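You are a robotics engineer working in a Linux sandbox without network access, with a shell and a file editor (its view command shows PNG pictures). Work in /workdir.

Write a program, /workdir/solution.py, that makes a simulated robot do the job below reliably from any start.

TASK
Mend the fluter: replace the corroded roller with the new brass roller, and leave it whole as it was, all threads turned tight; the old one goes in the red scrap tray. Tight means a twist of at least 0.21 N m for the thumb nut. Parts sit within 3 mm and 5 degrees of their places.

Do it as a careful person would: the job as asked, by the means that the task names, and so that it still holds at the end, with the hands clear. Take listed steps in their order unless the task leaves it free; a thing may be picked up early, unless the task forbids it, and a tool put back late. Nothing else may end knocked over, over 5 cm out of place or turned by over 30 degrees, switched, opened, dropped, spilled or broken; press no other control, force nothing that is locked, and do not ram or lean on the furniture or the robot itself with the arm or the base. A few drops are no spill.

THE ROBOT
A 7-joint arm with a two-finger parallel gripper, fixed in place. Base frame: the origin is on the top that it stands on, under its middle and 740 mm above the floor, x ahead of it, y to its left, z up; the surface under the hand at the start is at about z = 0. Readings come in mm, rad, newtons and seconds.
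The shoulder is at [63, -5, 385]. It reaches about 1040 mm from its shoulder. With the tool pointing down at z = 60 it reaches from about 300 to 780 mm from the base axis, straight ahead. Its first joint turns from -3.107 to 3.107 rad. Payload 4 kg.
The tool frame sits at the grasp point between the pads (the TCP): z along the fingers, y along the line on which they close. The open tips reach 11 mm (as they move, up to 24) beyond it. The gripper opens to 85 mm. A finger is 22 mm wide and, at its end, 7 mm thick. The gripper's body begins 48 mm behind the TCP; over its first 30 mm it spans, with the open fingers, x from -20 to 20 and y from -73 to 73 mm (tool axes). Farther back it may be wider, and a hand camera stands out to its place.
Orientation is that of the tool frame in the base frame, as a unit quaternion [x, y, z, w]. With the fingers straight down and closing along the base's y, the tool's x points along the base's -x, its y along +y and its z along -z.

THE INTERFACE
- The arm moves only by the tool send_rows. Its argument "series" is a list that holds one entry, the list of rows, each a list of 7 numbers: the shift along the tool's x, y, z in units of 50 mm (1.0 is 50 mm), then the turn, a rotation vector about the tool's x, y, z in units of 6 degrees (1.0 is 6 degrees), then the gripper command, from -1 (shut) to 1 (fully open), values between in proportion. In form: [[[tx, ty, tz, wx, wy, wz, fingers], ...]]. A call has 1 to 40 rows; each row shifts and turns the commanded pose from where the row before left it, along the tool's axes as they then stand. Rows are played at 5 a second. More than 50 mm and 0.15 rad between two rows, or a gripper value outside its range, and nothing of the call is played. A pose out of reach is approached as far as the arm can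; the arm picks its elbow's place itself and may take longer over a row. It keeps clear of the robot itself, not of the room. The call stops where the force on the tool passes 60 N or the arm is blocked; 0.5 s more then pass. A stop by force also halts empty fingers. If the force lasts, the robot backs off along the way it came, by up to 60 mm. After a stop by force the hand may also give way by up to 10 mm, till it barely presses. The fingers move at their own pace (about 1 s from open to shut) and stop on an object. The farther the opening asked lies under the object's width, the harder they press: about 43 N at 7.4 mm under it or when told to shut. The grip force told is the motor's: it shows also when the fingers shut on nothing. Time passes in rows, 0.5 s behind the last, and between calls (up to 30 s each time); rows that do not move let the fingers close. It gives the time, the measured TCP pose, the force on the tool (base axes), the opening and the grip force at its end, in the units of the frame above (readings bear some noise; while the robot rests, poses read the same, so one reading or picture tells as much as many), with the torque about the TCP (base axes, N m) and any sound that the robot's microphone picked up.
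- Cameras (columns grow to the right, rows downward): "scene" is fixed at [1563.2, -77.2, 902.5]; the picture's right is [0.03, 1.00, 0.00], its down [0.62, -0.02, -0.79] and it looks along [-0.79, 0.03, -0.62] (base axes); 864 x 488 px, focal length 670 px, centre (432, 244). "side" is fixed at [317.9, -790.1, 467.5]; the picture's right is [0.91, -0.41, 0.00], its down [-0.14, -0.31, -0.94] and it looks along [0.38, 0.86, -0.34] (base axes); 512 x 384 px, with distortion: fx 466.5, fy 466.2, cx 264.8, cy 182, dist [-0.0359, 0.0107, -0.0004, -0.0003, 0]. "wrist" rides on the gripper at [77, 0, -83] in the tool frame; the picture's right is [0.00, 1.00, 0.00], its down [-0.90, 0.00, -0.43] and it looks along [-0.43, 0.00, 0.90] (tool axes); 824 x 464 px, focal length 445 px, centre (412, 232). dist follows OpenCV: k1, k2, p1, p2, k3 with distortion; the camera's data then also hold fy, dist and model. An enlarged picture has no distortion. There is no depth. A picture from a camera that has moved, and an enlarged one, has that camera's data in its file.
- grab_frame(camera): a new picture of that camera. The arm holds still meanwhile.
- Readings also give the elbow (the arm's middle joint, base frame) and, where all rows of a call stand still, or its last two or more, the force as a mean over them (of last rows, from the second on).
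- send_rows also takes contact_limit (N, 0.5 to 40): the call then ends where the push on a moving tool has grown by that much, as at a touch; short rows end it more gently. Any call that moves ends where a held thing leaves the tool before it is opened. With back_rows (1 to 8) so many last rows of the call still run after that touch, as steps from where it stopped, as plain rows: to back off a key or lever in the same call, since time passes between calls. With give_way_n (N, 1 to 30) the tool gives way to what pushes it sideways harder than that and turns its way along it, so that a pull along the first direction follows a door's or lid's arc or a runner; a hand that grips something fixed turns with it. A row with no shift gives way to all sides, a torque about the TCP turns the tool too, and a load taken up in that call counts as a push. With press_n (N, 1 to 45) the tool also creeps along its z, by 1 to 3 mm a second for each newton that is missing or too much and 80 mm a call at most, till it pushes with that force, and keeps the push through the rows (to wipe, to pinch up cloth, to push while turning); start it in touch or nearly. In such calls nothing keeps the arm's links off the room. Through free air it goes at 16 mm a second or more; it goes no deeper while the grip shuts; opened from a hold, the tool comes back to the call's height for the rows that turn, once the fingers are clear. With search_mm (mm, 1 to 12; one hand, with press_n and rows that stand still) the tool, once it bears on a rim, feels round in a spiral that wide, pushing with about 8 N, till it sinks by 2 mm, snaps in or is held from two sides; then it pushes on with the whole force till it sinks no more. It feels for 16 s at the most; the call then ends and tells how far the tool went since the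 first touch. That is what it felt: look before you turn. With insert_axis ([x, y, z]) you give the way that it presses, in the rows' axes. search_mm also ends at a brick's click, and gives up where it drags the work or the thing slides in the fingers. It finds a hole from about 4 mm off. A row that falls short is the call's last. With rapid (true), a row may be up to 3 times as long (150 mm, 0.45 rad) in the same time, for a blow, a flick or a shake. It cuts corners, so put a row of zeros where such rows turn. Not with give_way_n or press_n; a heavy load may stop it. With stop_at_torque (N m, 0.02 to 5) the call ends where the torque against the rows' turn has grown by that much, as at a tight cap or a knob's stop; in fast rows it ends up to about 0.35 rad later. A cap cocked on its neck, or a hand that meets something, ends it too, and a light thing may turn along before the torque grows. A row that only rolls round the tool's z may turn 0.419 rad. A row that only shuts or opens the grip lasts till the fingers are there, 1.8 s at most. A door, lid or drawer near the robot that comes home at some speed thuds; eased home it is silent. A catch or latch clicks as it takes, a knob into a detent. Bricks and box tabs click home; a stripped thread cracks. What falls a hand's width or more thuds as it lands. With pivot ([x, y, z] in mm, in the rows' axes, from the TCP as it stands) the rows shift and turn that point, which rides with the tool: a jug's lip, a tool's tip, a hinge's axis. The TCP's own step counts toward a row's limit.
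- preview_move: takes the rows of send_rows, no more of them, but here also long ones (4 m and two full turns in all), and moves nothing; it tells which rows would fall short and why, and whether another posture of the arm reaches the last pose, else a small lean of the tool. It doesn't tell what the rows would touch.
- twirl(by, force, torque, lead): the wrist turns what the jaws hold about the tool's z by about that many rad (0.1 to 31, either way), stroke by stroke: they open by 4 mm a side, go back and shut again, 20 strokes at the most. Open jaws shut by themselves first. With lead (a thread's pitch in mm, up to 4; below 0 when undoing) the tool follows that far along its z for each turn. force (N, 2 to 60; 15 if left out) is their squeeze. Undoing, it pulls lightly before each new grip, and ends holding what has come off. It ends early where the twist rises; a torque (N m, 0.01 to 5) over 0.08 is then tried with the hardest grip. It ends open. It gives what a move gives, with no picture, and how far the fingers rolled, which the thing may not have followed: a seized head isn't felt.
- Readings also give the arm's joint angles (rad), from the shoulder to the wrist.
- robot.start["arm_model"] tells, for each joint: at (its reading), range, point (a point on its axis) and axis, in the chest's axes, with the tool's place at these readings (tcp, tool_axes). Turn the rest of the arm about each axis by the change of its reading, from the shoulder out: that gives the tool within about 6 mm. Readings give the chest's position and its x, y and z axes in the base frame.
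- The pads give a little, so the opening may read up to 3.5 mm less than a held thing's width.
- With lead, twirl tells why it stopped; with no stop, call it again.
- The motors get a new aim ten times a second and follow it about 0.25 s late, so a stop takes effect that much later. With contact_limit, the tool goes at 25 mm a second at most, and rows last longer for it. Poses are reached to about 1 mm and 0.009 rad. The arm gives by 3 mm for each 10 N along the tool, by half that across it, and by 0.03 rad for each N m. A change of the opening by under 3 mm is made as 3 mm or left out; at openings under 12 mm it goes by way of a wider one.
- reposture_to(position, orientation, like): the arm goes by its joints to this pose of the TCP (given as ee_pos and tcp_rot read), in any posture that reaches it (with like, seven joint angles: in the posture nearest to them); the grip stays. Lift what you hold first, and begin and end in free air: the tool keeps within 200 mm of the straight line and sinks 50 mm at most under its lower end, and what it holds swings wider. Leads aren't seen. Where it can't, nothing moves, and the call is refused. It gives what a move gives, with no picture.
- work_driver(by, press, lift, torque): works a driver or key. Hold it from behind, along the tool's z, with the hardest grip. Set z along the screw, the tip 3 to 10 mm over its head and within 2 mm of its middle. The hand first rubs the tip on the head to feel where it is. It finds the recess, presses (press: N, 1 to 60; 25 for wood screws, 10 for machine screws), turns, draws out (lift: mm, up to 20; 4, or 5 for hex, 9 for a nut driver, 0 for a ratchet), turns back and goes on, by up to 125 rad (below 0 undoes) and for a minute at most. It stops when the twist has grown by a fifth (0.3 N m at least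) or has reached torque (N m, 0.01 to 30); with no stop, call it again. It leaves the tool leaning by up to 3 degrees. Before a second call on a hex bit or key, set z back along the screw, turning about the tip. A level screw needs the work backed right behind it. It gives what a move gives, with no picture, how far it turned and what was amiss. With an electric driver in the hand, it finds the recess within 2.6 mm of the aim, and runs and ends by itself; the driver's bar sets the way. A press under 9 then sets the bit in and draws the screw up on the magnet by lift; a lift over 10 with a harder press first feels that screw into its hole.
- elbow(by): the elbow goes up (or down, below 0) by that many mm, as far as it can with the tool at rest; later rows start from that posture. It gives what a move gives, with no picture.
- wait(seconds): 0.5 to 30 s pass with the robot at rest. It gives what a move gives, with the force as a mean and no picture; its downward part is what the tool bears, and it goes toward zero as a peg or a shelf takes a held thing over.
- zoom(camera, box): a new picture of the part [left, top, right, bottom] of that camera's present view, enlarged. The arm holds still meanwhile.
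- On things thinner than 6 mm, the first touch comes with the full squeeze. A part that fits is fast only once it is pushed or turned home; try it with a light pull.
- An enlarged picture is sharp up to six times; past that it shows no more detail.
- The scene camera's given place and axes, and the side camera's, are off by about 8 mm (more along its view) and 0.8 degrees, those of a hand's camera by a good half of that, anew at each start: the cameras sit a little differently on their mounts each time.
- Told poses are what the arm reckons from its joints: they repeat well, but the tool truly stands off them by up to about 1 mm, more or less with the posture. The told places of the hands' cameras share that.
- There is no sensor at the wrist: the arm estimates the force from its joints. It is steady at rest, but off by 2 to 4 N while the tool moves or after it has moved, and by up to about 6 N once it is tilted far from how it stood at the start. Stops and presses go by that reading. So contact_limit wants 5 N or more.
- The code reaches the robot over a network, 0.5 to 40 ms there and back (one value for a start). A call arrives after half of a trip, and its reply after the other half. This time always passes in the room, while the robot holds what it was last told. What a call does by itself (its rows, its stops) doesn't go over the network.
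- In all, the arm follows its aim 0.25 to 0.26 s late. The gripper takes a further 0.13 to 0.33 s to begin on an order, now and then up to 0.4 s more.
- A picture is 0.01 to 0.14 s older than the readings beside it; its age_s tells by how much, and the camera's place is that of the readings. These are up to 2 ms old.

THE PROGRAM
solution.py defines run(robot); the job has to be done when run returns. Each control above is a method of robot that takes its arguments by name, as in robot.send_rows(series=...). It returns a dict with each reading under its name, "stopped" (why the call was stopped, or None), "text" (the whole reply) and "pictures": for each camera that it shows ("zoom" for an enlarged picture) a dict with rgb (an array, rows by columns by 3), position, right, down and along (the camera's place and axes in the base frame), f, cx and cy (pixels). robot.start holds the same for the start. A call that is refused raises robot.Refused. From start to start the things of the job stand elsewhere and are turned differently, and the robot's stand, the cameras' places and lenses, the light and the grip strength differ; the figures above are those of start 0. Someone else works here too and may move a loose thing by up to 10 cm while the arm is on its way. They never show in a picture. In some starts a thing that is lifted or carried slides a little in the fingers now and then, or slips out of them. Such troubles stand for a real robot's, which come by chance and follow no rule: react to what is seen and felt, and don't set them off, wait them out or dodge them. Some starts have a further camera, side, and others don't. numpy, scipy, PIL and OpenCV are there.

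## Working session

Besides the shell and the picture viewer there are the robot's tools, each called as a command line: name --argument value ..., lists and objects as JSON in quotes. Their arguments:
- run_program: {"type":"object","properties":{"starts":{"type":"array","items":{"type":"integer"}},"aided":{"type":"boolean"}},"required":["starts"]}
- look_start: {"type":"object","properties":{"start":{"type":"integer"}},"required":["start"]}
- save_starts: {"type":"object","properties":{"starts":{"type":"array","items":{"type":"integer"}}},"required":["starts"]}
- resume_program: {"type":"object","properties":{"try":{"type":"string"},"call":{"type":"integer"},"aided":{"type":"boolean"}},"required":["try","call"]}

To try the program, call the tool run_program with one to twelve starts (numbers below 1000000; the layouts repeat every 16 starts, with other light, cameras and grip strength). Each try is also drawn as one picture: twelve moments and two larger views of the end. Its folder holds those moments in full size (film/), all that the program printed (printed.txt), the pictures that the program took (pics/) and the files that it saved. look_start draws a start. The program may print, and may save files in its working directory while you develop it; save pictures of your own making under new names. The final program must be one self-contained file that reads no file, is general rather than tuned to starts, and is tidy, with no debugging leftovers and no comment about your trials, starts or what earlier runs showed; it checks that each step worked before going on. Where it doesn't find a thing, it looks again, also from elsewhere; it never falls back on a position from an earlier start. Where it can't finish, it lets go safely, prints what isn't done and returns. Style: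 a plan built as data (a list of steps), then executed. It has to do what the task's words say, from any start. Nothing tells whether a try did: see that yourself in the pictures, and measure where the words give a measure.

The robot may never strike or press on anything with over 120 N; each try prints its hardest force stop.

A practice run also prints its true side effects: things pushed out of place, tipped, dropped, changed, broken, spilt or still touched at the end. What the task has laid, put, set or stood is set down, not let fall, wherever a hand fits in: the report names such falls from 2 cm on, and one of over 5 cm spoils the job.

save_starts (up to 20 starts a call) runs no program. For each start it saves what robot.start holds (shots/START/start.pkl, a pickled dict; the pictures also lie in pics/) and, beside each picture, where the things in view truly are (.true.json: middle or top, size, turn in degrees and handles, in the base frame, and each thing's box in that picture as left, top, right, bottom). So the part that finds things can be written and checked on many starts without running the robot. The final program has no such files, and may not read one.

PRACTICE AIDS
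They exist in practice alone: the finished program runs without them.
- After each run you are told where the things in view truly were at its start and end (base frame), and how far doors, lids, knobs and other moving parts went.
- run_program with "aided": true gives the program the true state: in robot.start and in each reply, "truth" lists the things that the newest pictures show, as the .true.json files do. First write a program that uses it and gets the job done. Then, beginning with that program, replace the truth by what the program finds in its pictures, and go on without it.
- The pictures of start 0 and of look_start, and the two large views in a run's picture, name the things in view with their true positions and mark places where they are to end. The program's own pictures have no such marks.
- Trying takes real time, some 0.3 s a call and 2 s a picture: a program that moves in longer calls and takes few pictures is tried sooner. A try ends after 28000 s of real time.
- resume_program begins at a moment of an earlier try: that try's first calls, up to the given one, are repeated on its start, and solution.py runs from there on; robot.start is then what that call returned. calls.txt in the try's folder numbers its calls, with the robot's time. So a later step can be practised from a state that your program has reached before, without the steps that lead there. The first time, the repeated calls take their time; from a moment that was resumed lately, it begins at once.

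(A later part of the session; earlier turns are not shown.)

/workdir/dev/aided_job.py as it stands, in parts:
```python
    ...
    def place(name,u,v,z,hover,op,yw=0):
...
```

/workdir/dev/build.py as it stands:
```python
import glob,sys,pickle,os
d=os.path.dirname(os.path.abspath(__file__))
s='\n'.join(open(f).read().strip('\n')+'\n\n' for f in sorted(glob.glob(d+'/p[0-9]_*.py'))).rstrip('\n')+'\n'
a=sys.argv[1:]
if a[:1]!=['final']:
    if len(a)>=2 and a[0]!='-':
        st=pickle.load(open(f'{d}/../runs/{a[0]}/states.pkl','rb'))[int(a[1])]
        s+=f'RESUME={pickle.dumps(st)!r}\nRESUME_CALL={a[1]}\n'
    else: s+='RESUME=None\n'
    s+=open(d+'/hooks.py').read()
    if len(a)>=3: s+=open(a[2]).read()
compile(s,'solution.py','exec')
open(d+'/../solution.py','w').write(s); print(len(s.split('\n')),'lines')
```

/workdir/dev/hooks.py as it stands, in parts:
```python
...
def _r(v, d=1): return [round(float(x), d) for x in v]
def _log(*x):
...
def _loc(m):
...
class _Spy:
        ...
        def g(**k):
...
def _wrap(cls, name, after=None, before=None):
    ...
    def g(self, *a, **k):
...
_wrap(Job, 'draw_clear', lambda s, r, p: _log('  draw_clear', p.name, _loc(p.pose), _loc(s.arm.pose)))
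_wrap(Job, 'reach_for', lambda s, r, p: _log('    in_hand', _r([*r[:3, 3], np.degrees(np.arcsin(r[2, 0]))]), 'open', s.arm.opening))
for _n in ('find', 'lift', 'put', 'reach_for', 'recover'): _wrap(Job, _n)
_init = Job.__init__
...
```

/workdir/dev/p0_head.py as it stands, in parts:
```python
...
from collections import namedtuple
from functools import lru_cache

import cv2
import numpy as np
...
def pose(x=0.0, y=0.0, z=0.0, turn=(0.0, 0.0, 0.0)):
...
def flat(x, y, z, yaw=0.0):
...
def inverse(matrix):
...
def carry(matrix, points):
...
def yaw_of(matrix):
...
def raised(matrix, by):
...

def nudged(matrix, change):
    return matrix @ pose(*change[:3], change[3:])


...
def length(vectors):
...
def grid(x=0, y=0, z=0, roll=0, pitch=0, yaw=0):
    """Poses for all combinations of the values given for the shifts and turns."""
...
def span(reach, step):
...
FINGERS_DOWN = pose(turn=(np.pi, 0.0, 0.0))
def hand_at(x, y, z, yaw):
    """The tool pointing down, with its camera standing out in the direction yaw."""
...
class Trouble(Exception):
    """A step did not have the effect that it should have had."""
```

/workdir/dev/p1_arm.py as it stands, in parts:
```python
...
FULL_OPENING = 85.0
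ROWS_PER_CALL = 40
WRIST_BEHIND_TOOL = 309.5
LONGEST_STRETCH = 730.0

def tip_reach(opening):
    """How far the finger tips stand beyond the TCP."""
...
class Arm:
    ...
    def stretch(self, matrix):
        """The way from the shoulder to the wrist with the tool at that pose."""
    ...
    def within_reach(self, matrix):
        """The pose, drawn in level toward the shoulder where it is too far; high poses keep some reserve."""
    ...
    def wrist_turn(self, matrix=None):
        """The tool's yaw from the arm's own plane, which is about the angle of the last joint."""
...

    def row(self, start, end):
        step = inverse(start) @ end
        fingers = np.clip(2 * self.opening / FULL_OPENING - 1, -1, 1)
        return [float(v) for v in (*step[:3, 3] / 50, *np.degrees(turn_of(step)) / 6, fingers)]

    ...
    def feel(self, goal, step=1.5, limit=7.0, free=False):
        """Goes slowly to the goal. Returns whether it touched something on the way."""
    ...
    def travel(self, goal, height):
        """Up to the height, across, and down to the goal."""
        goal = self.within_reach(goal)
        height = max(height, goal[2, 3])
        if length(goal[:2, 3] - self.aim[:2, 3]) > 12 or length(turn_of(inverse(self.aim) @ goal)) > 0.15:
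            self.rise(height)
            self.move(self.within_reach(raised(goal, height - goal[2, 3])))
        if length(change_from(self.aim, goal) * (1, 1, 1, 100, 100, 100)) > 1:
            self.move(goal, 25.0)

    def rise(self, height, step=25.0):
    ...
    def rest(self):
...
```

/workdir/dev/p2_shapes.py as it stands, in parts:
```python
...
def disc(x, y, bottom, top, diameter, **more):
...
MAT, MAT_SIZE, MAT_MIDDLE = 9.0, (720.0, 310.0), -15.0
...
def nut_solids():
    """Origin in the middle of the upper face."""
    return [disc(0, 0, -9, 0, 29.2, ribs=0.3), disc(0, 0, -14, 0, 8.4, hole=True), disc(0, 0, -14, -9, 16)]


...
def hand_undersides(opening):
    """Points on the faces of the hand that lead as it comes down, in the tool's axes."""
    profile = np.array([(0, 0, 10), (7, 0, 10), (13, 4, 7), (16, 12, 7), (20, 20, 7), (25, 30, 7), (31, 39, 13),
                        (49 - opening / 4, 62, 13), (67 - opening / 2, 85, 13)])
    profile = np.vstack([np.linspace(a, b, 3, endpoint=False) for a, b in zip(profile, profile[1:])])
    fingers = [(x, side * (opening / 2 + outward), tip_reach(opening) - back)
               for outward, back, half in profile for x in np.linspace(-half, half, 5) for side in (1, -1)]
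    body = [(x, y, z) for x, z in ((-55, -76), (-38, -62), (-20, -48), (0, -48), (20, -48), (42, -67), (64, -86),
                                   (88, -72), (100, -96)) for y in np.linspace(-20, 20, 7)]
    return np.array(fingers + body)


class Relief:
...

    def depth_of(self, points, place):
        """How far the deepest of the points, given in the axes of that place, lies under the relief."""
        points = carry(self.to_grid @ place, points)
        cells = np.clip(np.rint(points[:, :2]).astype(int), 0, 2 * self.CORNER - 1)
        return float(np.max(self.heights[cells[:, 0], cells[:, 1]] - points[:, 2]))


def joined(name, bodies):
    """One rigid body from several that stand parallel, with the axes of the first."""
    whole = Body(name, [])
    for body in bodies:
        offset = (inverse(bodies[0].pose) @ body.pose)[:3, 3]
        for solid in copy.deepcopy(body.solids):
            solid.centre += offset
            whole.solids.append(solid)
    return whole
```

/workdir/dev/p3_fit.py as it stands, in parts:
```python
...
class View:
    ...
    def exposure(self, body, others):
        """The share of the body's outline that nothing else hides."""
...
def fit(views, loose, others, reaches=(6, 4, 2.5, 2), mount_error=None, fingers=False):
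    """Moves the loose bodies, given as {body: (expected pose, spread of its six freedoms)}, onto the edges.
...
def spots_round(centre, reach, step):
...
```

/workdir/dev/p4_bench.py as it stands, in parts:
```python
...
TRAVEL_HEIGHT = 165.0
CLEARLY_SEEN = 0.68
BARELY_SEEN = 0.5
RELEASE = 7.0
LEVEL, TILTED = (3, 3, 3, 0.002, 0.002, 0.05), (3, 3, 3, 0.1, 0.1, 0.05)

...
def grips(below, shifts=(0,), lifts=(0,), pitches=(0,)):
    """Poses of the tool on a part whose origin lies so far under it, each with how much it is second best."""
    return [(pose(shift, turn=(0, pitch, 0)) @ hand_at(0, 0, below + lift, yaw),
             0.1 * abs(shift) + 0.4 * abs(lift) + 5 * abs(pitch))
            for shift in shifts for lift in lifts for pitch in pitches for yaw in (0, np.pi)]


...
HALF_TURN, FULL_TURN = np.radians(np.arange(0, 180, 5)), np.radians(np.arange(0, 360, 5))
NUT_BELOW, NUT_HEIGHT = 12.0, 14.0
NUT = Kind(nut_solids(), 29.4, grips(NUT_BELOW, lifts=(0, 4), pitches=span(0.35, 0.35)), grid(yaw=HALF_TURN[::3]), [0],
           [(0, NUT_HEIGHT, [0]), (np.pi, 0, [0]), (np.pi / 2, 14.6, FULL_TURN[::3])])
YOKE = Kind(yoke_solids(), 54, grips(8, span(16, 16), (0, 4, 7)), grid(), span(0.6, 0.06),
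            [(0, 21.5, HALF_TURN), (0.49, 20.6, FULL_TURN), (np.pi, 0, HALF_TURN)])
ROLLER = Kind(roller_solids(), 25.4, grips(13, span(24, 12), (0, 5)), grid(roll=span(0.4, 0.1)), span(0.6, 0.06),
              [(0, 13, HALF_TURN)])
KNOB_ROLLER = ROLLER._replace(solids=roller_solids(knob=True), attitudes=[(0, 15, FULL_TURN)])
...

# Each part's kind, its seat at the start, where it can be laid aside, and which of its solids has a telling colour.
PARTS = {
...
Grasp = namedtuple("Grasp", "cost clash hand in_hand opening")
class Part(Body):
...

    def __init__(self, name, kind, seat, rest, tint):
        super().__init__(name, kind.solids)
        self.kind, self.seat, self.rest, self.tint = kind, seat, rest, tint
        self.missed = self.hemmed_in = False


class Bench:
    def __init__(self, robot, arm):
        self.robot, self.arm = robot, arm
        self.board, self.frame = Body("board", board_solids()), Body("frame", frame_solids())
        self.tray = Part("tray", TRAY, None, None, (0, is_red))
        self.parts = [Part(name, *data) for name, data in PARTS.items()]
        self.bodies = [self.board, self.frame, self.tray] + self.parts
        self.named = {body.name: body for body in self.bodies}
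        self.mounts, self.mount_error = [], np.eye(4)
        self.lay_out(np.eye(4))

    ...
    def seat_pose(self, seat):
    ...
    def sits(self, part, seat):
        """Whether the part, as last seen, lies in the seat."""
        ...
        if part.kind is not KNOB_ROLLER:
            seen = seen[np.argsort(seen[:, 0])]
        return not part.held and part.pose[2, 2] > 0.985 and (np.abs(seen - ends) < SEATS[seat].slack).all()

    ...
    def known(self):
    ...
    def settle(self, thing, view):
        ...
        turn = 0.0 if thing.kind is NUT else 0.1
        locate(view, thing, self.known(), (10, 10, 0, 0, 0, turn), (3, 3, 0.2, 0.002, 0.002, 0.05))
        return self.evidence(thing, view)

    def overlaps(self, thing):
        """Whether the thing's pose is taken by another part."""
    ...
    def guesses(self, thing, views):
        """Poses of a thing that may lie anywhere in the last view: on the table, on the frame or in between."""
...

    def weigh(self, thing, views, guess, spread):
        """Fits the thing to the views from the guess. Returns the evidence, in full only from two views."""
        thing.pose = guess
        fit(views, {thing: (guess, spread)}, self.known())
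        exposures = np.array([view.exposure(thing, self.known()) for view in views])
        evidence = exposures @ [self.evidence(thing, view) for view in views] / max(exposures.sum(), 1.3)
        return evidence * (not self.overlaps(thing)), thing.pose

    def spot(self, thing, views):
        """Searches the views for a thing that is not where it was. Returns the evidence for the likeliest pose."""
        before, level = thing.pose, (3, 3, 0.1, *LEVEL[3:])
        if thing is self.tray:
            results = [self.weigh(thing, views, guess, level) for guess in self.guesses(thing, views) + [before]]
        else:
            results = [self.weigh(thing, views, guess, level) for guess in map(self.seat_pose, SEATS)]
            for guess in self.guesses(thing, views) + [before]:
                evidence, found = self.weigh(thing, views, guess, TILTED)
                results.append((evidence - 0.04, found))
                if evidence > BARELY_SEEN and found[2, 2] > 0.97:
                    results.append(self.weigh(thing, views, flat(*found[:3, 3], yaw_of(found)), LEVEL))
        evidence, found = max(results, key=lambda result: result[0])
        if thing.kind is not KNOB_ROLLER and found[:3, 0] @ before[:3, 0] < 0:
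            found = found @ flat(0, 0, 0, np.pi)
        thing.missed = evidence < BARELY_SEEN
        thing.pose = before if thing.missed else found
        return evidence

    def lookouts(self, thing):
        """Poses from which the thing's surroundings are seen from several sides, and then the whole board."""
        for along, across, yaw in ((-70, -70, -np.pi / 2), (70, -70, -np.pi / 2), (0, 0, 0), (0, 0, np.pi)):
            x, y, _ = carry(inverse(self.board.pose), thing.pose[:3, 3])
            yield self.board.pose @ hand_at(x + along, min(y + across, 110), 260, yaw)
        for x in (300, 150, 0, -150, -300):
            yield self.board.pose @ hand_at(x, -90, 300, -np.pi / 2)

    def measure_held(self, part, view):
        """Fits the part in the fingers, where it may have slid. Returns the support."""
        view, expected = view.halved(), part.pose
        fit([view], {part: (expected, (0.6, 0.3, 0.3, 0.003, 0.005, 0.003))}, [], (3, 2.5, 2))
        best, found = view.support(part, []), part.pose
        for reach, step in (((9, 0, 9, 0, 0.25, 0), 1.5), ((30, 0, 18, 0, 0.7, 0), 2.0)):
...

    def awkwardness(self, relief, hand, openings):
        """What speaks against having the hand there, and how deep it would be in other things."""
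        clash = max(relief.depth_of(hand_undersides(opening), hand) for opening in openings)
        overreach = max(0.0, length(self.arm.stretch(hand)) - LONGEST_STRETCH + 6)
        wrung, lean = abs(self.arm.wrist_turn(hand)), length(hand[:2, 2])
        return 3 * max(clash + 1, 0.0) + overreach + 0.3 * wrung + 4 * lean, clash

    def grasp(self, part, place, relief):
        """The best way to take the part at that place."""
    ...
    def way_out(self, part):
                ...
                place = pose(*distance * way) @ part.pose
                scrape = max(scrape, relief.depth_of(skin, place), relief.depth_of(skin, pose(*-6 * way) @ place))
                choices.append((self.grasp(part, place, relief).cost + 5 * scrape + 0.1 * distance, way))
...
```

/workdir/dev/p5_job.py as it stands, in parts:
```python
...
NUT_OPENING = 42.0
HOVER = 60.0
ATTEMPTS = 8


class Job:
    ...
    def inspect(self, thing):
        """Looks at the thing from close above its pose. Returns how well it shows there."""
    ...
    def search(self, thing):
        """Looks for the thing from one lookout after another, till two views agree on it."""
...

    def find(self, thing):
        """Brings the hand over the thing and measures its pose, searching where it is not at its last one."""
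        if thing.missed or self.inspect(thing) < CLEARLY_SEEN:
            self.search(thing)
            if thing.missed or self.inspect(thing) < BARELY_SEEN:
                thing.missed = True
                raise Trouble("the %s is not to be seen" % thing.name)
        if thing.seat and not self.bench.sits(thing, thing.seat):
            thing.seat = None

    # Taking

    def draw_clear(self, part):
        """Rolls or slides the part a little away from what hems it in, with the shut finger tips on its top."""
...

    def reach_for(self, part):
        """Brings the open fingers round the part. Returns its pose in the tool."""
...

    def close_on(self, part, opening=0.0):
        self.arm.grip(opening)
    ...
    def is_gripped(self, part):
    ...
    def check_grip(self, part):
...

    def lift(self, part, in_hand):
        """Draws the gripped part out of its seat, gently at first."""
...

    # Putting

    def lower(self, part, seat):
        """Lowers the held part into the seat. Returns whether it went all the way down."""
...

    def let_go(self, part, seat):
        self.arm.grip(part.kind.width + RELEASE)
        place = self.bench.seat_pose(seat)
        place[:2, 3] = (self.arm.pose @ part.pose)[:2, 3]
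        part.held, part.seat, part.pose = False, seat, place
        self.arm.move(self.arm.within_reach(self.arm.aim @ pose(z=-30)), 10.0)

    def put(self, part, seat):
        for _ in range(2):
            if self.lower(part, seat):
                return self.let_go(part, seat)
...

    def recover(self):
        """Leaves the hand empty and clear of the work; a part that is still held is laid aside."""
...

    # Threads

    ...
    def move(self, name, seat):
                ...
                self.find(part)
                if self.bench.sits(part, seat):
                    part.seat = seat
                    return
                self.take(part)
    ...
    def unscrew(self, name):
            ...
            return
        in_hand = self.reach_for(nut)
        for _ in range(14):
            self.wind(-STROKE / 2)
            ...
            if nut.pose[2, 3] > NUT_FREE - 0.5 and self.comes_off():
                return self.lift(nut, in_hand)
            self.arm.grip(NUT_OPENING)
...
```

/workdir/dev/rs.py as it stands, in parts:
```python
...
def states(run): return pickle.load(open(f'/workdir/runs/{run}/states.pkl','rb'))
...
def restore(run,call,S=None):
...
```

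View /tmp/m.png

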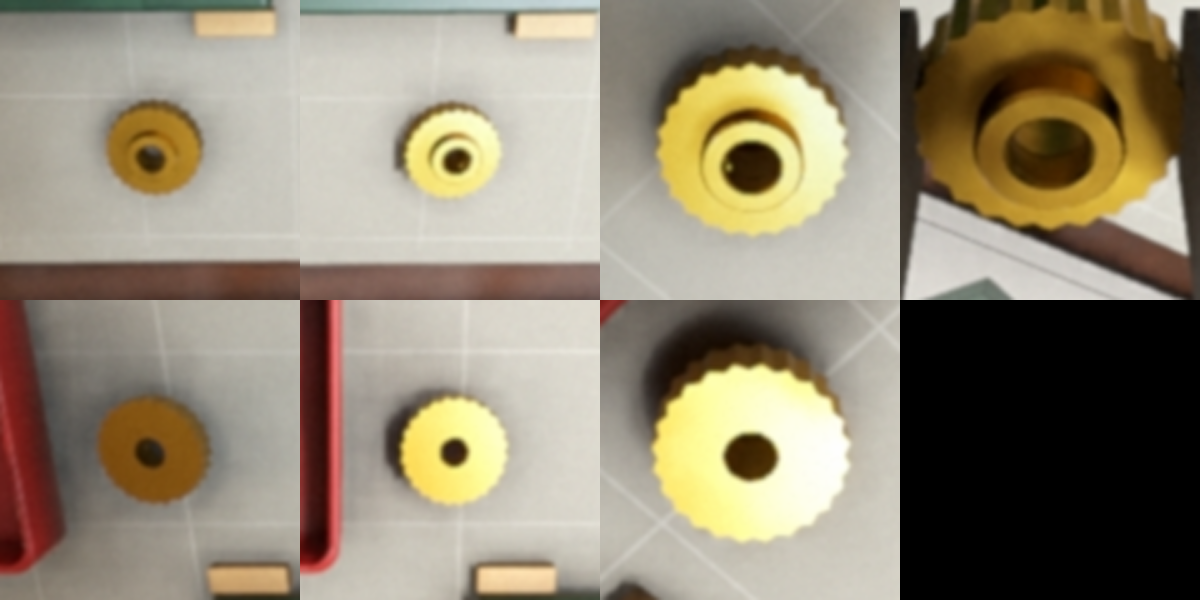

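```bash
cd /workdir/dev; python3 - <<'E'
def between(s,a,b,new):
    i=s.index(a); j=s.index(b,i) if b else len(s); return s[:i]+new+s[j:]
def rep(s,a,b):
    assert a in s,a; return s.replace(a,b)
s=open('p1_arm.py').read()
s=rep(s,"WRIST_BEHIND_TOOL = 309.5\n","UPPER_ARM, FOREARM, WRIST_BEHIND_TOOL = 420.8, 314.4, 309.5\n")
s=rep(s,'''    def row(self, start, end):''','''    def strain(self, matrix):
        """What speaks against that pose from the arm's side: a far reach, a bent or a wrung wrist."""
        way = self.stretch(matrix)
        far, wrung = length(way), abs(self.wrist_turn(matrix))
        slope = np.arcsin(way[2] / far) \\
            + np.arccos(min((UPPER_ARM ** 2 + far ** 2 - FOREARM ** 2) / (2 * UPPER_ARM * far), 1.0))
        forearm = way - UPPER_ARM * np.append(np.cos(slope) * way[:2] / length(way[:2]), np.sin(slope))
        bend = np.arccos(np.clip(forearm @ matrix[:3, 2] / length(forearm), -1, 1))
        return max(far - LONGEST_STRETCH + 6, 0) + 100 * max(bend - 1.9, 0) + 20 * max(wrung - 2.7, 0) + 0.3 * wrung

    def row(self, start, end):''')
s=rep(s,'''        goal = self.within_reach(goal)
        height = max''','''        if goal[2, 2] > -0.5:
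            raise Trouble("the hand would have to lean too far")
        goal = self.within_reach(goal)
        height = max''')
open('p1_arm.py','w').write(s)

s=open('p2_shapes.py').read()
s=rep(s,"disc(0, 0, -14, -9, 16)]","disc(0, 0, -14, -9, 15)]")
s=rep(s,"    return np.array(fingers + body)","""    wrist = [(50 * np.cos(angle), 50 * np.sin(angle), z) for angle in np.arange(8) * np.pi / 4 for z in range(-350, -100, 40)]
    return np.array(fingers + body + wrist)""")
s=between(s,'    def depth_of(self','def joined','''    def depths(self, points, place):
        """How far the points, given in the axes of that place, lie under the relief."""
        points = carry(self.to_grid @ place, points)
        cells = np.clip(np.rint(points[:, :2]).astype(int), 0, 2 * self.CORNER - 1)
        return self.heights[cells[:, 0], cells[:, 1]] - points[:, 2]


''')
open('p2_shapes.py','w').write(s)

s=open('p0_head.py').read()
s=rep(s,'def nudged(','''def pitched(angle):
    return pose(turn=(0.0, angle, 0.0))


def tilt_of(matrix):
    return np.arccos(np.clip(matrix[2, 2], -1, 1))


def nudged(''')
open('p0_head.py','w').write(s)

s=open('p4_bench.py').read()
s=rep(s,"pose(shift, turn=(0, pitch, 0)) @ hand_at","pose(shift) @ pitched(pitch) @ hand_at")
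s=rep(s,"part.pose[2, 2] > 0.985","tilt_of(part.pose) < 0.17")
s=between(s,'    def weigh(','    def lookouts','''    def weigh(self, thing, views, guess, spread):
        """Fits the thing to the views from the guess. Returns the evidence, in full only from two views."""
        thing.pose = guess
        fit(views, {thing: (guess, spread)}, self.known())
        exposures = np.array([view.exposure(thing, self.known()) for view in views])
        evidence = exposures @ [self.evidence(thing, view) for view in views] / max(exposures.sum(), 1.3)
        return evidence * (not self.overlaps(thing)), thing.pose

    def fallen_poses(self, part, views):
        """Poses of a part that may lie any way up, with the evidence for each; lying level is the likelier."""
        results = []
        for guess in self.guesses(part, views) + [part.pose]:
            evidence, found = self.weigh(part, views, guess, TILTED)
            results.append((evidence - 0.04, found))
            if evidence > BARELY_SEEN and abs(found[2, 2]) > 0.95:
                level = flat(*found[:3, 3], yaw_of(found)) @ (FINGERS_DOWN if found[2, 2] < 0 else np.eye(4))
                results.append(self.weigh(part, views, level, LEVEL))
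        if part.kind is NUT:
            relief, skin = self.relief(part), part.skin()
            for number, (evidence, found) in enumerate(results):
                heights = skin @ found[2, :3]
                gap = np.median(relief.depths(skin[heights < heights.min() + 1], found))
                results[number] = evidence - 0.04 * np.clip(abs(gap) - 1.5, 0, 3) + 0.04 * (found[2, 2] < -0.9), found
        return results

    def spot(self, thing, views):
        """Searches the views for a thing that is not where it was. Returns the evidence for the likeliest pose."""
        before = thing.pose
        if thing is self.tray:
            results, places = [], self.guesses(thing, views) + [before]
        else:
            results, places = self.fallen_poses(thing, views), map(self.seat_pose, thing.seats)
        results += [self.weigh(thing, views, place, SEATED) for place in places]
        evidence, found = max(results, key=lambda result: result[0])
        if thing.kind is not KNOB_ROLLER and found[:3, 0] @ before[:3, 0] < 0:
            found = found @ flat(0, 0, 0, np.pi)
        thing.missed = evidence < BARELY_SEEN
        thing.pose = before if thing.missed else found
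        return evidence

''')
s=rep(s,"LEVEL, TILTED = (3, 3, 3, 0.002, 0.002, 0.05), (3, 3, 3, 0.1, 0.1, 0.05)","""
# How far a fit may move a thing along and about its axes.
SEATED, LEVEL, TILTED = (3, 3, 0.2, 0.002, 0.002, 0.05), (3, 3, 3, 0.002, 0.002, 0.05), (3, 3, 3, 0.1, 0.1, 0.05)""")
s=rep(s,"(10, 10, 0, 0, 0, turn), (3, 3, 0.2, 0.002, 0.002, 0.05))","(10, 10, 0, 0, 0, turn), SEATED)")
s=between(s,'# Each part\'s kind','Grasp = ','''# Each part's kind; its seats, from the one at the start to the one where it is laid aside; and which of its
# solids has a telling colour.
PARTS = {
    "knob-side nut": (NUT, ("knob-side stud", "knob-side mat"), None),
    "far nut": (NUT, ("far stud", "far mat"), None),
    "yoke": (YOKE, ("top of the frame", "bars"), None),
    "top roller": (KNOB_ROLLER, ("upper bearings", "left cradle"), (-1, is_red)),
    "corroded roller": (ROLLER, ("lower bearings", "right cradle"), (0, is_verdigris)),
    "brass roller": (ROLLER, ("spare's cradle", "lower bearings", "spare's cradle"), (0, is_brass)),
}

''')
s=rep(s,'''    def __init__(self, name, kind, seat, rest, tint):
        super().__init__(name, kind.solids)
        self.kind, self.seat, self.rest, self.tint = kind, seat, rest, tint
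''','''    def __init__(self, name, kind, seats, tint):
        super().__init__(name, kind.solids)
        self.kind, self.seats, self.tint = kind, seats, tint
        self.seat, self.rest = seats[0], seats[-1]
''')
s=rep(s,'None, None, (0, is_red))','(None,), (0, is_red))')
s=between(s,'    def awkwardness','    def grasp(','''    def awkwardness(self, relief, hand, openings):
        """What speaks against having the hand there, and how deep it would be in other things."""
        clash = max(relief.depths(hand_undersides(opening), hand).max() for opening in openings)
        return 3 * max(clash + 1, 0) + self.arm.strain(hand) + 4 * length(hand[:2, 2]), clash

''')
s=rep(s,"scrape = max(scrape, relief.depth_of(skin, place), relief.depth_of(skin, pose(*-6 * way) @ place))","scrape = max(scrape, *(relief.depths(skin, pose(*-back * way) @ place).max() for back in (0, 6)))")
s+='''
    def turnover(self, nut):
        """A grasp and a release that turn a toppled nut upright, or from upside down onto its rim."""
        relief, tilt, headings = self.relief(nut), tilt_of(nut.pose), FULL_TURN[::6]
        left, width, middle = np.pi / 2 * (tilt > 2.1), NUT.width, pose(z=-NUT_RIM / 2)
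        starts = [flat(*(nut.pose @ middle)[:3, 3], heading) @ pitched(tilt)
                  for heading in (headings if tilt > 2.9 else [np.arctan2(nut.pose[1, 2], nut.pose[0, 2])])]
        ends = []
        for end in self.board.pose @ grid(span(90, 45), 105, MAT + (14.6 if left else 9.5), 0, left, headings):
            again = [raised(end @ pitched(-left / 2) @ hand_at(0, 0, 17, yaw), 10) for yaw in (0, np.pi)]
            crowded = relief.depths(spots_round((0, 0, 0), 30, 5), flat(*end[:2, 3], MAT + 2)).max() > 0
            ends.append((end, 50 * crowded + min(self.awkwardness(relief, hand, [width])[0] for hand in again)))
        choices = []
        for lean, yaw, aside, depth in product(span(0.17, 0.17), (0, np.pi), span(7.5, 3.75), (2.5, 4.5)):
            grip = pitched(lean - (tilt + left) / 2) @ hand_at(0, 0, tip_reach(width) - depth, yaw) @ pose(aside)
            takes = [Grasp(*self.awkwardness(relief, start @ grip, (width, width + 14)), start @ grip,
                           inverse(middle @ grip), width + 14) for start in starts]
            puts = [(self.awkwardness(relief, end @ grip, [width])[0] + later, end @ grip) for end, later in ends]
            grasp, (cost, release) = min(takes, key=lambda take: take[0]), min(puts, key=lambda put: put[0])
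            choices.append((grasp.cost + cost + 0.15 * abs(aside) - 0.3 * depth, grasp, release))
        return min(choices, key=lambda choice: choice[0])[1:]
'''
s=rep(s,"NUT_BELOW, NUT_HEIGHT = 12.0, 14.0","NUT_BELOW, NUT_HEIGHT, NUT_RIM = 12.0, 14.0, 9.0")
open('p4_bench.py','w').write(s)
s=open('p0_head.py').read(); s=rep(s,"from functools import lru_cache\n","from functools import lru_cache\nfrom itertools import product\n"); open('p0_head.py','w').write(s)

s=open('p5_job.py').read()
s=between(s,'    def find(self','    # Taking','''    def find(self, thing):
        """Measures the thing's pose, searching where it is not at its last one."""
        if thing.missed or tilt_of(thing.pose) > TOPPLED or self.inspect(thing) < CLEARLY_SEEN:
            self.search(thing)
            if thing.missed or (tilt_of(thing.pose) < TOPPLED and self.inspect(thing) < BARELY_SEEN):
                thing.missed = True
                raise Trouble("the %s is not to be seen" % thing.name)
        if thing.seat and not self.bench.sits(thing, thing.seat):
            thing.seat = None

''')
s=between(s,'    def reach_for(self','    def close_on','''    def reach_for(self, part, grasp):
        """Brings the open fingers round the part."""
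        self.arm.opening = grasp.opening
        self.arm.travel(grasp.hand @ pose(z=-35), TRAVEL_HEIGHT)
        if self.arm.feel(grasp.hand, 4.0, free=True) and self.arm.pose[2, 3] > grasp.hand[2, 3] + 2.5:
            part.missed = part.hemmed_in = True
            raise Trouble("the fingers met something on their way to the %s" % part.name)

''')
s=between(s,'    def lift(self','    # Putting','''    def lift(self, part, grasp):
        """Draws the gripped part out of its seat, gently at first."""
        part.held, part.hemmed_in, part.pose = True, False, grasp.in_hand
        self.arm.move(raised(self.arm.aim, 20), 4.0, free=False)
        self.arm.rise(max(self.arm.aim[2, 3] + 12, TRAVEL_HEIGHT), 12.0)
        self.check_grip(part)

    def pick_up(self, part, grasp):
        self.reach_for(part, grasp)
        self.close_on(part)
        self.lift(part, grasp)

    def turn_over(self, nut, grasp, release):
        self.pick_up(nut, grasp)
        self.arm.travel(raised(release, 20), TRAVEL_HEIGHT)
        self.arm.feel(raised(release, -3), 1.5, limit=5.0)
        self.let_go(nut, None)

    def take(self, part):
        """Picks the part up; one that has fallen badly is first drawn clear or turned upright."""
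        for _ in range(8):
            toppled = part.kind is NUT and tilt_of(part.pose) > TOPPLED
            grasp, release = self.bench.turnover(part) if toppled else (self.grasp(part), None)
            if part.seat is None and (part.hemmed_in or grasp.clash > 0.5):
                self.draw_clear(part)
            elif toppled:
                self.turn_over(part, grasp, release)
            else:
                return self.pick_up(part, grasp)
            self.find(part)
        raise Trouble("the fingers do not get round the %s" % part.name)

''')
s=between(s,'    def let_go(self','    def put(','''    def let_go(self, part, seat):
        """Opens the fingers and draws them back; with no seat, the part is to be looked for where it was left."""
        self.arm.grip(part.kind.width + RELEASE)
        left = self.arm.pose @ part.pose
        part.held, part.missed, part.seat = False, seat is None, seat
        part.pose = left if seat is None else self.bench.seat_pose(seat)
        part.pose[:2, 3] = left[:2, 3]
        self.arm.move(self.arm.within_reach(self.arm.aim @ pose(z=-30)), 10.0)

''')
s=between(s,'    def recover(self','    # Threads','''    def lay_aside(self, part):
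        """Sets the part down at its rest; where it cannot be fitted in there, just as it hangs in the fingers."""
        try:
            if self.lower(part, part.rest):
                return self.let_go(part, part.rest)
        except Trouble:
            self.check_grip(part)
            above = self.arm.aim.copy()
            above[:3, 3] = *self.bench.seat_pose(part.rest)[:2, 3], TRAVEL_HEIGHT
            self.arm.travel(above, TRAVEL_HEIGHT)
            self.arm.feel(raised(self.arm.aim, -TRAVEL_HEIGHT), 4.0)
        self.let_go(part, None)

    def recover(self):
        """Leaves the hand empty and clear of the work."""
        self.arm.rest()
        part = self.held
        if part is not None and self.is_gripped(part):
            self.lay_aside(part)
        elif part is not None:
            part.held, part.missed, part.pose = False, True, self.arm.pose @ part.pose
        self.arm.grip(min(self.arm.width + RELEASE, FULL_OPENING))
        self.arm.move(self.arm.within_reach(self.arm.aim @ pose(z=-20)), 10.0)
        self.arm.rise(TRAVEL_HEIGHT, 10.0)

''')
s=rep(s,'''                if self.bench.sits(part, seat):
                    part.seat = seat
                    return''','''                if part.seat == seat or (part.hemmed_in and self.bench.sits(part, seat)):
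                    part.seat = seat
                    return''')
s=rep(s,"        in_hand = self.reach_for(nut)\n","        grasp = self.grasp(nut)\n        self.reach_for(nut, grasp)\n")
s=rep(s,"return self.lift(nut, in_hand)","return self.lift(nut, grasp)")
s=rep(s,"        self.reach_for(nut)\n","        self.reach_for(nut, self.grasp(nut))\n")
s=rep(s,"HOVER = 60.0\n","HOVER = 60.0\nTOPPLED = 0.8\n")
open('p5_job.py','w').write(s)
s=open('hooks.py').read()
s=between(s,"_wrap(Job, 'reach_for', lambda","for _n in ('find',","""_wrap(Job, 'reach_for', before=lambda s, p, g: _log('    grasp cost %.1f clash %.1f' % g[:2], _r([*g.in_hand[:3, 3], np.degrees(np.arcsin(g.in_hand[2, 0]))]), 'open', g.opening, 'lean %.0f' % np.degrees(np.pi - tilt_of(g.hand))))
_wrap(Job, 'turn_over', lambda s, r, p, g, rel: _log('  turn_over', _loc(rel), _loc(p.pose), 'up %.2f' % p.pose[2, 2], _r(s.arm.reading['joint angles'], 2)))
""")
s=rep(s,"'put', 'reach_for', 'recover')","'put', 'take', 'recover')")
open('hooks.py','w').write(s)
E
cat > /tmp/a.py <<'E'
import sys; sys.path.insert(0,'/workdir/dev')
from rs import *
import time
S=states('016_start2')
for name,k1,k2 in (('far nut',384,387),('knob-side nut',323,326),('far nut',411,414)):
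    j,v2,st=restore('016_start2',k2,S); _,v1,_=restore('016_start2',k1,S); b=j.bench; n=b.named[name]
    t=time.time(); R=b.fallen_poses(n,[v1,v2]); print(name,'%.1fs'%(time.time()-t))
    for e,p in sorted(R,key=lambda r:-r[0])[:12:2]: print('  %.2f'%e,carry(inverse(b.board.pose),p[:3,3]),'up %.2f'%p[2,2])
    b.spot(n,[v1,v2])
    if tilt_of(n.pose)>.8:
      for _ in range(2):
        t=time.time(); g,r=b.turnover(n); B=inverse(b.board.pose)
        print('turnover %.1f %.1f'%g[:2],g.in_hand[:3,3],'grasp z',(B@g.hand)[:3,2],'x',(B@g.hand)[:3,0],'release',(B@r)[:3,3],(B@r)[:3,2],'%.1f'%j.arm.strain(r),'%.1fs'%(time.time()-t))
        n.pose=r@g.in_hand; print('   after',(B@n.pose)[:3,3],(B@n.pose)[:3,2])
E
python3 /tmp/a.py
```

```text
far nut 1.9s
  0.98 [-55.69  95.21   9.72] up -1.00
  0.78 [-55.52  95.23  18.68] up 1.00
  0.40 [-51.83  92.52  16.72] up -0.04
  0.32 [-55.93  84.32  17.01] up 0.03
  0.21 [-176.92   98.31    2.2 ] up -1.00
  0.19 [ 76.18  -4.23 109.75] up -1.00
turnover 3.5 -1.7 [-11.17  -0.    23.44] grasp z [ 0.82  0.   -0.58] x [0.58 0.   0.82] release [105.72  95.92  36.29] [-0.5   0.29 -0.82] 0.0 0.3s
   after [ 86.1  107.25  23.6 ] [-0.87  0.5   0.  ]
turnover 2.3 -2.2 [ 3.83 -0.   18.25] grasp z [ 0.5  -0.29 -0.82] x [ 0.71 -0.41  0.58] release [ 12.69 105.    36.66] [-0.82 -0.   -0.58] 0.2 0.3s
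   after [  0. 105.  23.] [0. 0. 1.]
knob-side nut 2.0s
  0.91 [103.53 -95.08  22.75] up 1.00
  0.68 [ 173.59 -149.32   83.19] up -0.06
  0.51 [103.66 -94.96  12.9 ] up -1.00
  0.42 [168.15 -10.99  21.4 ] up -1.00
  0.33 [  91.84 -102.14   25.46] up 0.03
  0.19 [172.54  -8.22  17.7 ] up 1.00
far nut 2.1s
  1.00 [-55.    17.07  99.29] up -1.00
  0.96 [-54.98  16.96  99.53] up -1.00
  0.79 [-54.95  17.16 108.1 ] up 1.00
  0.53 [-55.25  16.75 113.61] up 1.00
  0.46 [-55.31  16.37 102.21] up -0.02
  0.40 [-54.82  16.87 102.33] up 0.01
turnover 3.4 -1.1 [-11.17  -0.    23.44] grasp z [ 0.71 -0.41 -0.58] x [ 0.5  -0.29  0.82] release [105.72  95.92  36.29] [-0.5   0.29 -0.82] 0.0 0.3s
   after [ 86.1  107.25  23.6 ] [-0.87  0.5   0.  ]
turnover 2.3 -2.2 [ 3.83 -0.   18.25] grasp z [ 0.5  -0.29 -0.82] x [ 0.71 -0.41  0.58] release [ 12.69 105.    36.66] [-0.82 -0.   -0.58] 0.2 0.3s
   after [  0. 105.  23.] [-0. -0.  1.]
```

```bash
cd /workdir/dev; python3 - <<'E'
def between(s,a,b,new):
    i=s.index(a); j=s.index(b,i) if b else len(s); return s[:i]+new+s[j:]
def rep(s,a,b):
    assert a in s,a; return s.replace(a,b)
s=open('p4_bench.py').read()
s=between(s,'''        if part.kind is NUT:
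            relief, skin''','    def spot(','''        relief, skin = self.relief(part), part.skin()
        return [(evidence - self.unlikeliness(part, skin, relief, found), found) for evidence, found in results]

    @staticmethod
    def unlikeliness(part, skin, relief, place):
        """A part neither hangs in the air nor sinks into what bears it; this tells which way up a nut lies."""
        depths, heights = relief.depths(skin, place), skin @ place[2, :3]
        sunk = np.median(depths[heights < heights.min() + 1]) * (part.kind is NUT)
        return 0.04 * (np.clip(-depths.max() - 2, 0, 6) + np.clip(sunk - 1.5, 0, 4))

''')
open('p4_bench.py','w').write(s)
s=open('p5_job.py').read()
s=rep(s,'''            toppled = part.kind is NUT and tilt_of(part.pose) > TOPPLED
''','''            toppled = tilt_of(part.pose) > TOPPLED
            if toppled and part.kind is not NUT:
                raise Trouble("the %s has fallen over" % part.name)
''')
s=rep(s,"TOPPLED = 0.8","TOPPLED = 0.9")
open('p5_job.py','w').write(s)
E
python3 /tmp/a.py | grep -v -E "turnover|after" | awk '/nut/{c=0} c++<4'; python3 build.py 016_start2 384
```

```text
far nut 2.0s
  0.94 [-55.69  95.21   9.72] up -1.00
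  0.78 [-55.52  95.23  18.68] up 1.00
  0.36 [-51.83  92.52  16.72] up -0.04
knob-side nut 2.1s
  0.91 [103.53 -95.08  22.75] up 1.00
  0.56 [ 173.59 -149.32   83.19] up -0.06
  0.50 [104.91 -94.43  10.27] up -1.00
far nut 2.1s
  0.96 [-55.    17.07  99.29] up -1.00
  0.92 [-54.98  16.96  99.53] up -1.00
  0.77 [-54.95  17.16 108.1 ] up 1.00
1607 lines
```

resume_program --try "016_start2" --call 384 --aided true

```text
start 2: the program ran to its end; ended at 1064 s after 275 calls; force stops 0; side effects: fl worn was dropped, not set down; picture: runs/017_start2/film.png
truly, at the start (base frame, mm): new brass roller middle [476.0, 545.0, 33.0], turned 90.0 degrees; top roller middle [469.0, 329.0, 72.0], turned 90.0 degrees; green yoke middle [470.0, 320.0, 88.0], turned 90.0 degrees; thumb nut middle [453.0, 265.0, 106.0], turned 90.0 degrees; thumb nut middle [487.0, 375.0, 106.0], turned 90.0 degrees; corroded roller middle [470.0, 320.0, 46.0], turned 90.0 degrees; red scrap tray top [575.0, 545.0, 13.0], turned 90.0 degrees; fluter frame middle [470.0, 320.0, 60.0], turned 90.0 degrees; fluter work board middle [485.0, 320.0, 20.0], turned 90.0 degrees; fluter leaflet middle [212.0, 329.0, 133.0], turned 91.0 degrees
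truly, at the end (base frame, mm): new brass roller middle [458.0, 361.0, 46.0], turned 90.0 degrees; top roller middle [457.0, 371.0, 72.0], turned 90.0 degrees; green yoke middle [478.0, 123.0, 23.0], turned 95.0 degrees; thumb nut middle [441.0, 262.0, 30.0], turned 58.0 degrees; thumb nut middle [453.0, 247.0, 17.0], turned 60.0 degrees; corroded roller middle [587.0, 579.0, 26.0], turned 89.0 degrees; red scrap tray top [565.0, 589.0, 13.0], turned 89.0 degrees; fluter frame middle [457.0, 363.0, 60.0], turned 90.0 degrees; fluter work board middle [472.0, 364.0, 20.0], turned 90.0 degrees; red scrap tray middle [565.0, 589.0, 22.0], turned 89.0 degrees; fluter leaflet middle [212.0, 329.0, 133.0], turned 91.0 degrees
Stopped: the arm does not reach far enough. Not done:
  move far nut: far stud
  tighten far nut: far stud
  withdraw
```

```bash
cd /workdir; head -3 runs/016_start2/calls.txt | cut -c1-120; tail -2 runs/016_start2/calls.txt | cut -c1-120; head -2 runs/017_start2/calls.txt | cut -c1-120;  sed -e 's/| F .*//' runs/017_start2/log.txt | cut -c1-165 | head -24
```

```text
1 0.1 s grab_frame
2 6.7 s send_rows
3 7.5 s send_rows
446 839.8 s send_rows
447 840.8 s send_rows
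1 0.1 s grab_frame
2 6.7 s send_rows
 384  641.1 STEP 13 move far nut far stud
 389  646.4   spot far nut 2 0.95 [101.9, 112.9, 22.8, 90.0, -0.0] up 1.00 ERR [0.1, 0.4, -0.2] yaw -89.0 tilt 0
 393  652.2   inspect far nut 0.96 [101.7, 112.5, 22.8, 90.0, 0.0] ERR [-0.1, 0.1, -0.2] yaw -89.0 tilt 0 
 393  652.2     grasp cost 0.0 clash -2.5 [0.0, -0.0, 12.0, 0.0] open 43.4 lean 0
 395  655.7     feel False [101.8, 112.4, 34.2, -30.2, -0.1] goal z 34.8 [-0.4, -0.4, -0.9]
 396  657.3     grip 30.0 43.8 [101.8, 112.8, 34.6, -29.7, -0.0]
 401  663.7   held far nut 0.93 [-0.8, 0.1, 11.8, -0.0] ERR [0.1, 0.7, -1.1] yaw -29.5 tilt 0
 403  669.5     feel False [-53.8, 14.5, 128.0, -59.5, 0.1] goal z 128.9 [0.1, -0.1, -1.3]
 403  669.5   lower far nut far stud True 
 408  673.5   inspect far nut 0.21 [-54.2, 15.1, 121.0, 0.3, -0.0] ERR [6.9, 0.8, 97.0] yaw 31.2 tilt 6 
 415  681.1   spot far nut 2 0.96 [9.8, 114.3, 23.3, 90.0, -0.0] up 1.00 ERR [-0.0, -0.1, 0.3] yaw -76.0 tilt 0
 419  686.8   inspect far nut 0.96 [9.5, 114.1, 23.3, 90.1, -0.0] ERR [-0.3, -0.2, 0.3] yaw -76.0 tilt 0 
 419  686.8     grasp cost 0.0 clash -3.0 [0.0, -0.0, 12.0, 0.0] open 43.4 lean 0
 421  690.2     feel False [9.8, 113.9, 34.6, -44.9, -0.0] goal z 35.3 [0.4, -0.5, -0.1]
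 422  691.7     grip 30.0 44.0 [9.8, 113.9, 34.9, -44.9, -0.0]
 427  697.7   held far nut 0.95 [-0.7, 0.1, 11.9, -0.0] ERR [-0.3, 0.2, -0.4] yaw -30.9 tilt 0
 429  703.6     feel False [-54.5, 15.3, 127.4, -59.7, 0.1] goal z 128.9 [0.3, -1.0, -1.6]
 429  703.6   lower far nut far stud True 
 434  707.6   inspect far nut 0.25 [-54.9, 15.6, 121.0, 0.3, -0.0] ERR [-9.8, -9.7, 84.0] yaw 33.2 tilt 21 
 441  713.8   spot far nut 2 0.33 [-54.9, 15.6, 121.0, 0.3, -0.0] up 1.00 ERR [-9.8, -9.7, 84.0] yaw 33.2 tilt 21
 444  719.3   spot far nut 3 0.33 [-54.9, 15.6, 121.0, 0.3, -0.0] up 1.00 ERR [-9.8, -9.7, 84.0] yaw 33.2 tilt 21
 447  727.5   spot far nut 4 0.48 [-54.9, 15.6, 121.0, 0.3, -0.0] up 1.00 ERR [-9.8, -9.7, 84.0] yaw 33.2 tilt 21
 451  735.1   spot far nut 4 0.41 [-54.9, 15.6, 121.0, 0.3, -0.0] up 1.00 ERR [-9.8, -9.7, 84.0] yaw 33.2 tilt 21
 454  740.3   spot far nut 4 0.51 [226.0, 4.7, 11.9, 90.0, 2.2] up -1.00 ERR [271.2, -20.9, -11.1] yaw -57.0 tilt 21
```

```bash
cd /workdir; sed -e 's/| F .*//' runs/017_start2/log.txt | grep -v -E "spot|REACH" | cut -c1-175 | sed -n 16,42p; grep -c REACH runs/017_start2/log.txt; grep REACH runs/017_start2/log.txt | head -3 | cut -c1-220
```

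```text
 429  703.6   lower far nut far stud True 
 434  707.6   inspect far nut 0.25 [-54.9, 15.6, 121.0, 0.3, -0.0] ERR [-9.8, -9.7, 84.0] yaw 33.2 tilt 21 
 463  756.3 !! TROUBLE in find the far nut is not to be seen [-300.4, -90.5, 298.7, -90.2, -0.0] 84.7
 498  816.5   inspect far nut 0.17 [-458.8, 160.8, 18.7, 90.0, 0.0] ERR [-397.7, 146.5, -5.3] yaw -59.0 tilt 6 
 498  816.5 !! TROUBLE in find the far nut is not to be seen [-458.7, 161.2, 90.5, -120.1, 0.1] 43.9
 535  875.0   inspect far nut 0.17 [-460.5, 162.7, 16.2, 90.0, 0.0] ERR [-399.4, 148.4, -7.8] yaw -59.0 tilt 6 
 535  875.0 !! TROUBLE in find the far nut is not to be seen [-461.1, 163.0, 88.2, -120.0, 0.1] 43.7
 568  925.5     grasp cost 4.7 clash -0.5 [-11.2, -0.0, 23.4, 54.7] open 43.4 lean 55
 571  935.8 !! TROUBLE in reach_for the arm does not reach far enough [198.4, 21.3, 65.2, -26.9, 54.9] 43.9
 586  957.1 !! TROUBLE in find the arm does not reach far enough [149.0, -38.5, 260.0, -19.7, 0.1] 85.2
 599  977.1     feel True [235.6, -74.0, 90.4, -46.6, 0.4] goal z 43.3 [-0.6, 0.6, -0.4]
 601  980.0   draw_clear far nut [288.1, -124.4, 22.6, -1.8, -0.1] [227.3, -65.0, 94.0, -46.6, 0.4]
 633 1029.6 !! TROUBLE in find the far nut is not to be seen [-300.0, -90.4, 300.4, -89.7, 0.0] 85.2
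 644 1047.1 !! TROUBLE in find the arm does not reach far enough [164.3, -66.6, 259.6, -28.9, 0.1] 85.2
 655 1060.6 !! TROUBLE in find the arm does not reach far enough [102.9, -4.2, 259.3, -8.7, 0.1] 85.2
 655 1060.6 !! FAILED the arm does not reach far enough
 655 1060.6 STEP 14 recover
 659 1064.1 END
14
 585  951.0    REACH ['out of reach, approached as far as the arm can: row 10 (row 10: joint 7 at its end (1 is at the shoulder); short by 6.0 mm and 0.105 rad)']
 586  956.1    REACH ['out of reach, approached as far as the arm can: row 1 (row 1: joint 7 at its end (1 is at the shoulder); short by 6.0 mm and 0.105 rad)']
 589  958.8    REACH ['out of reach, approached as far as the arm can: row 2 (row 2: joint 7 at its end (1 is at the shoulder); short by 11.0 mm and 0.017 rad)']
```

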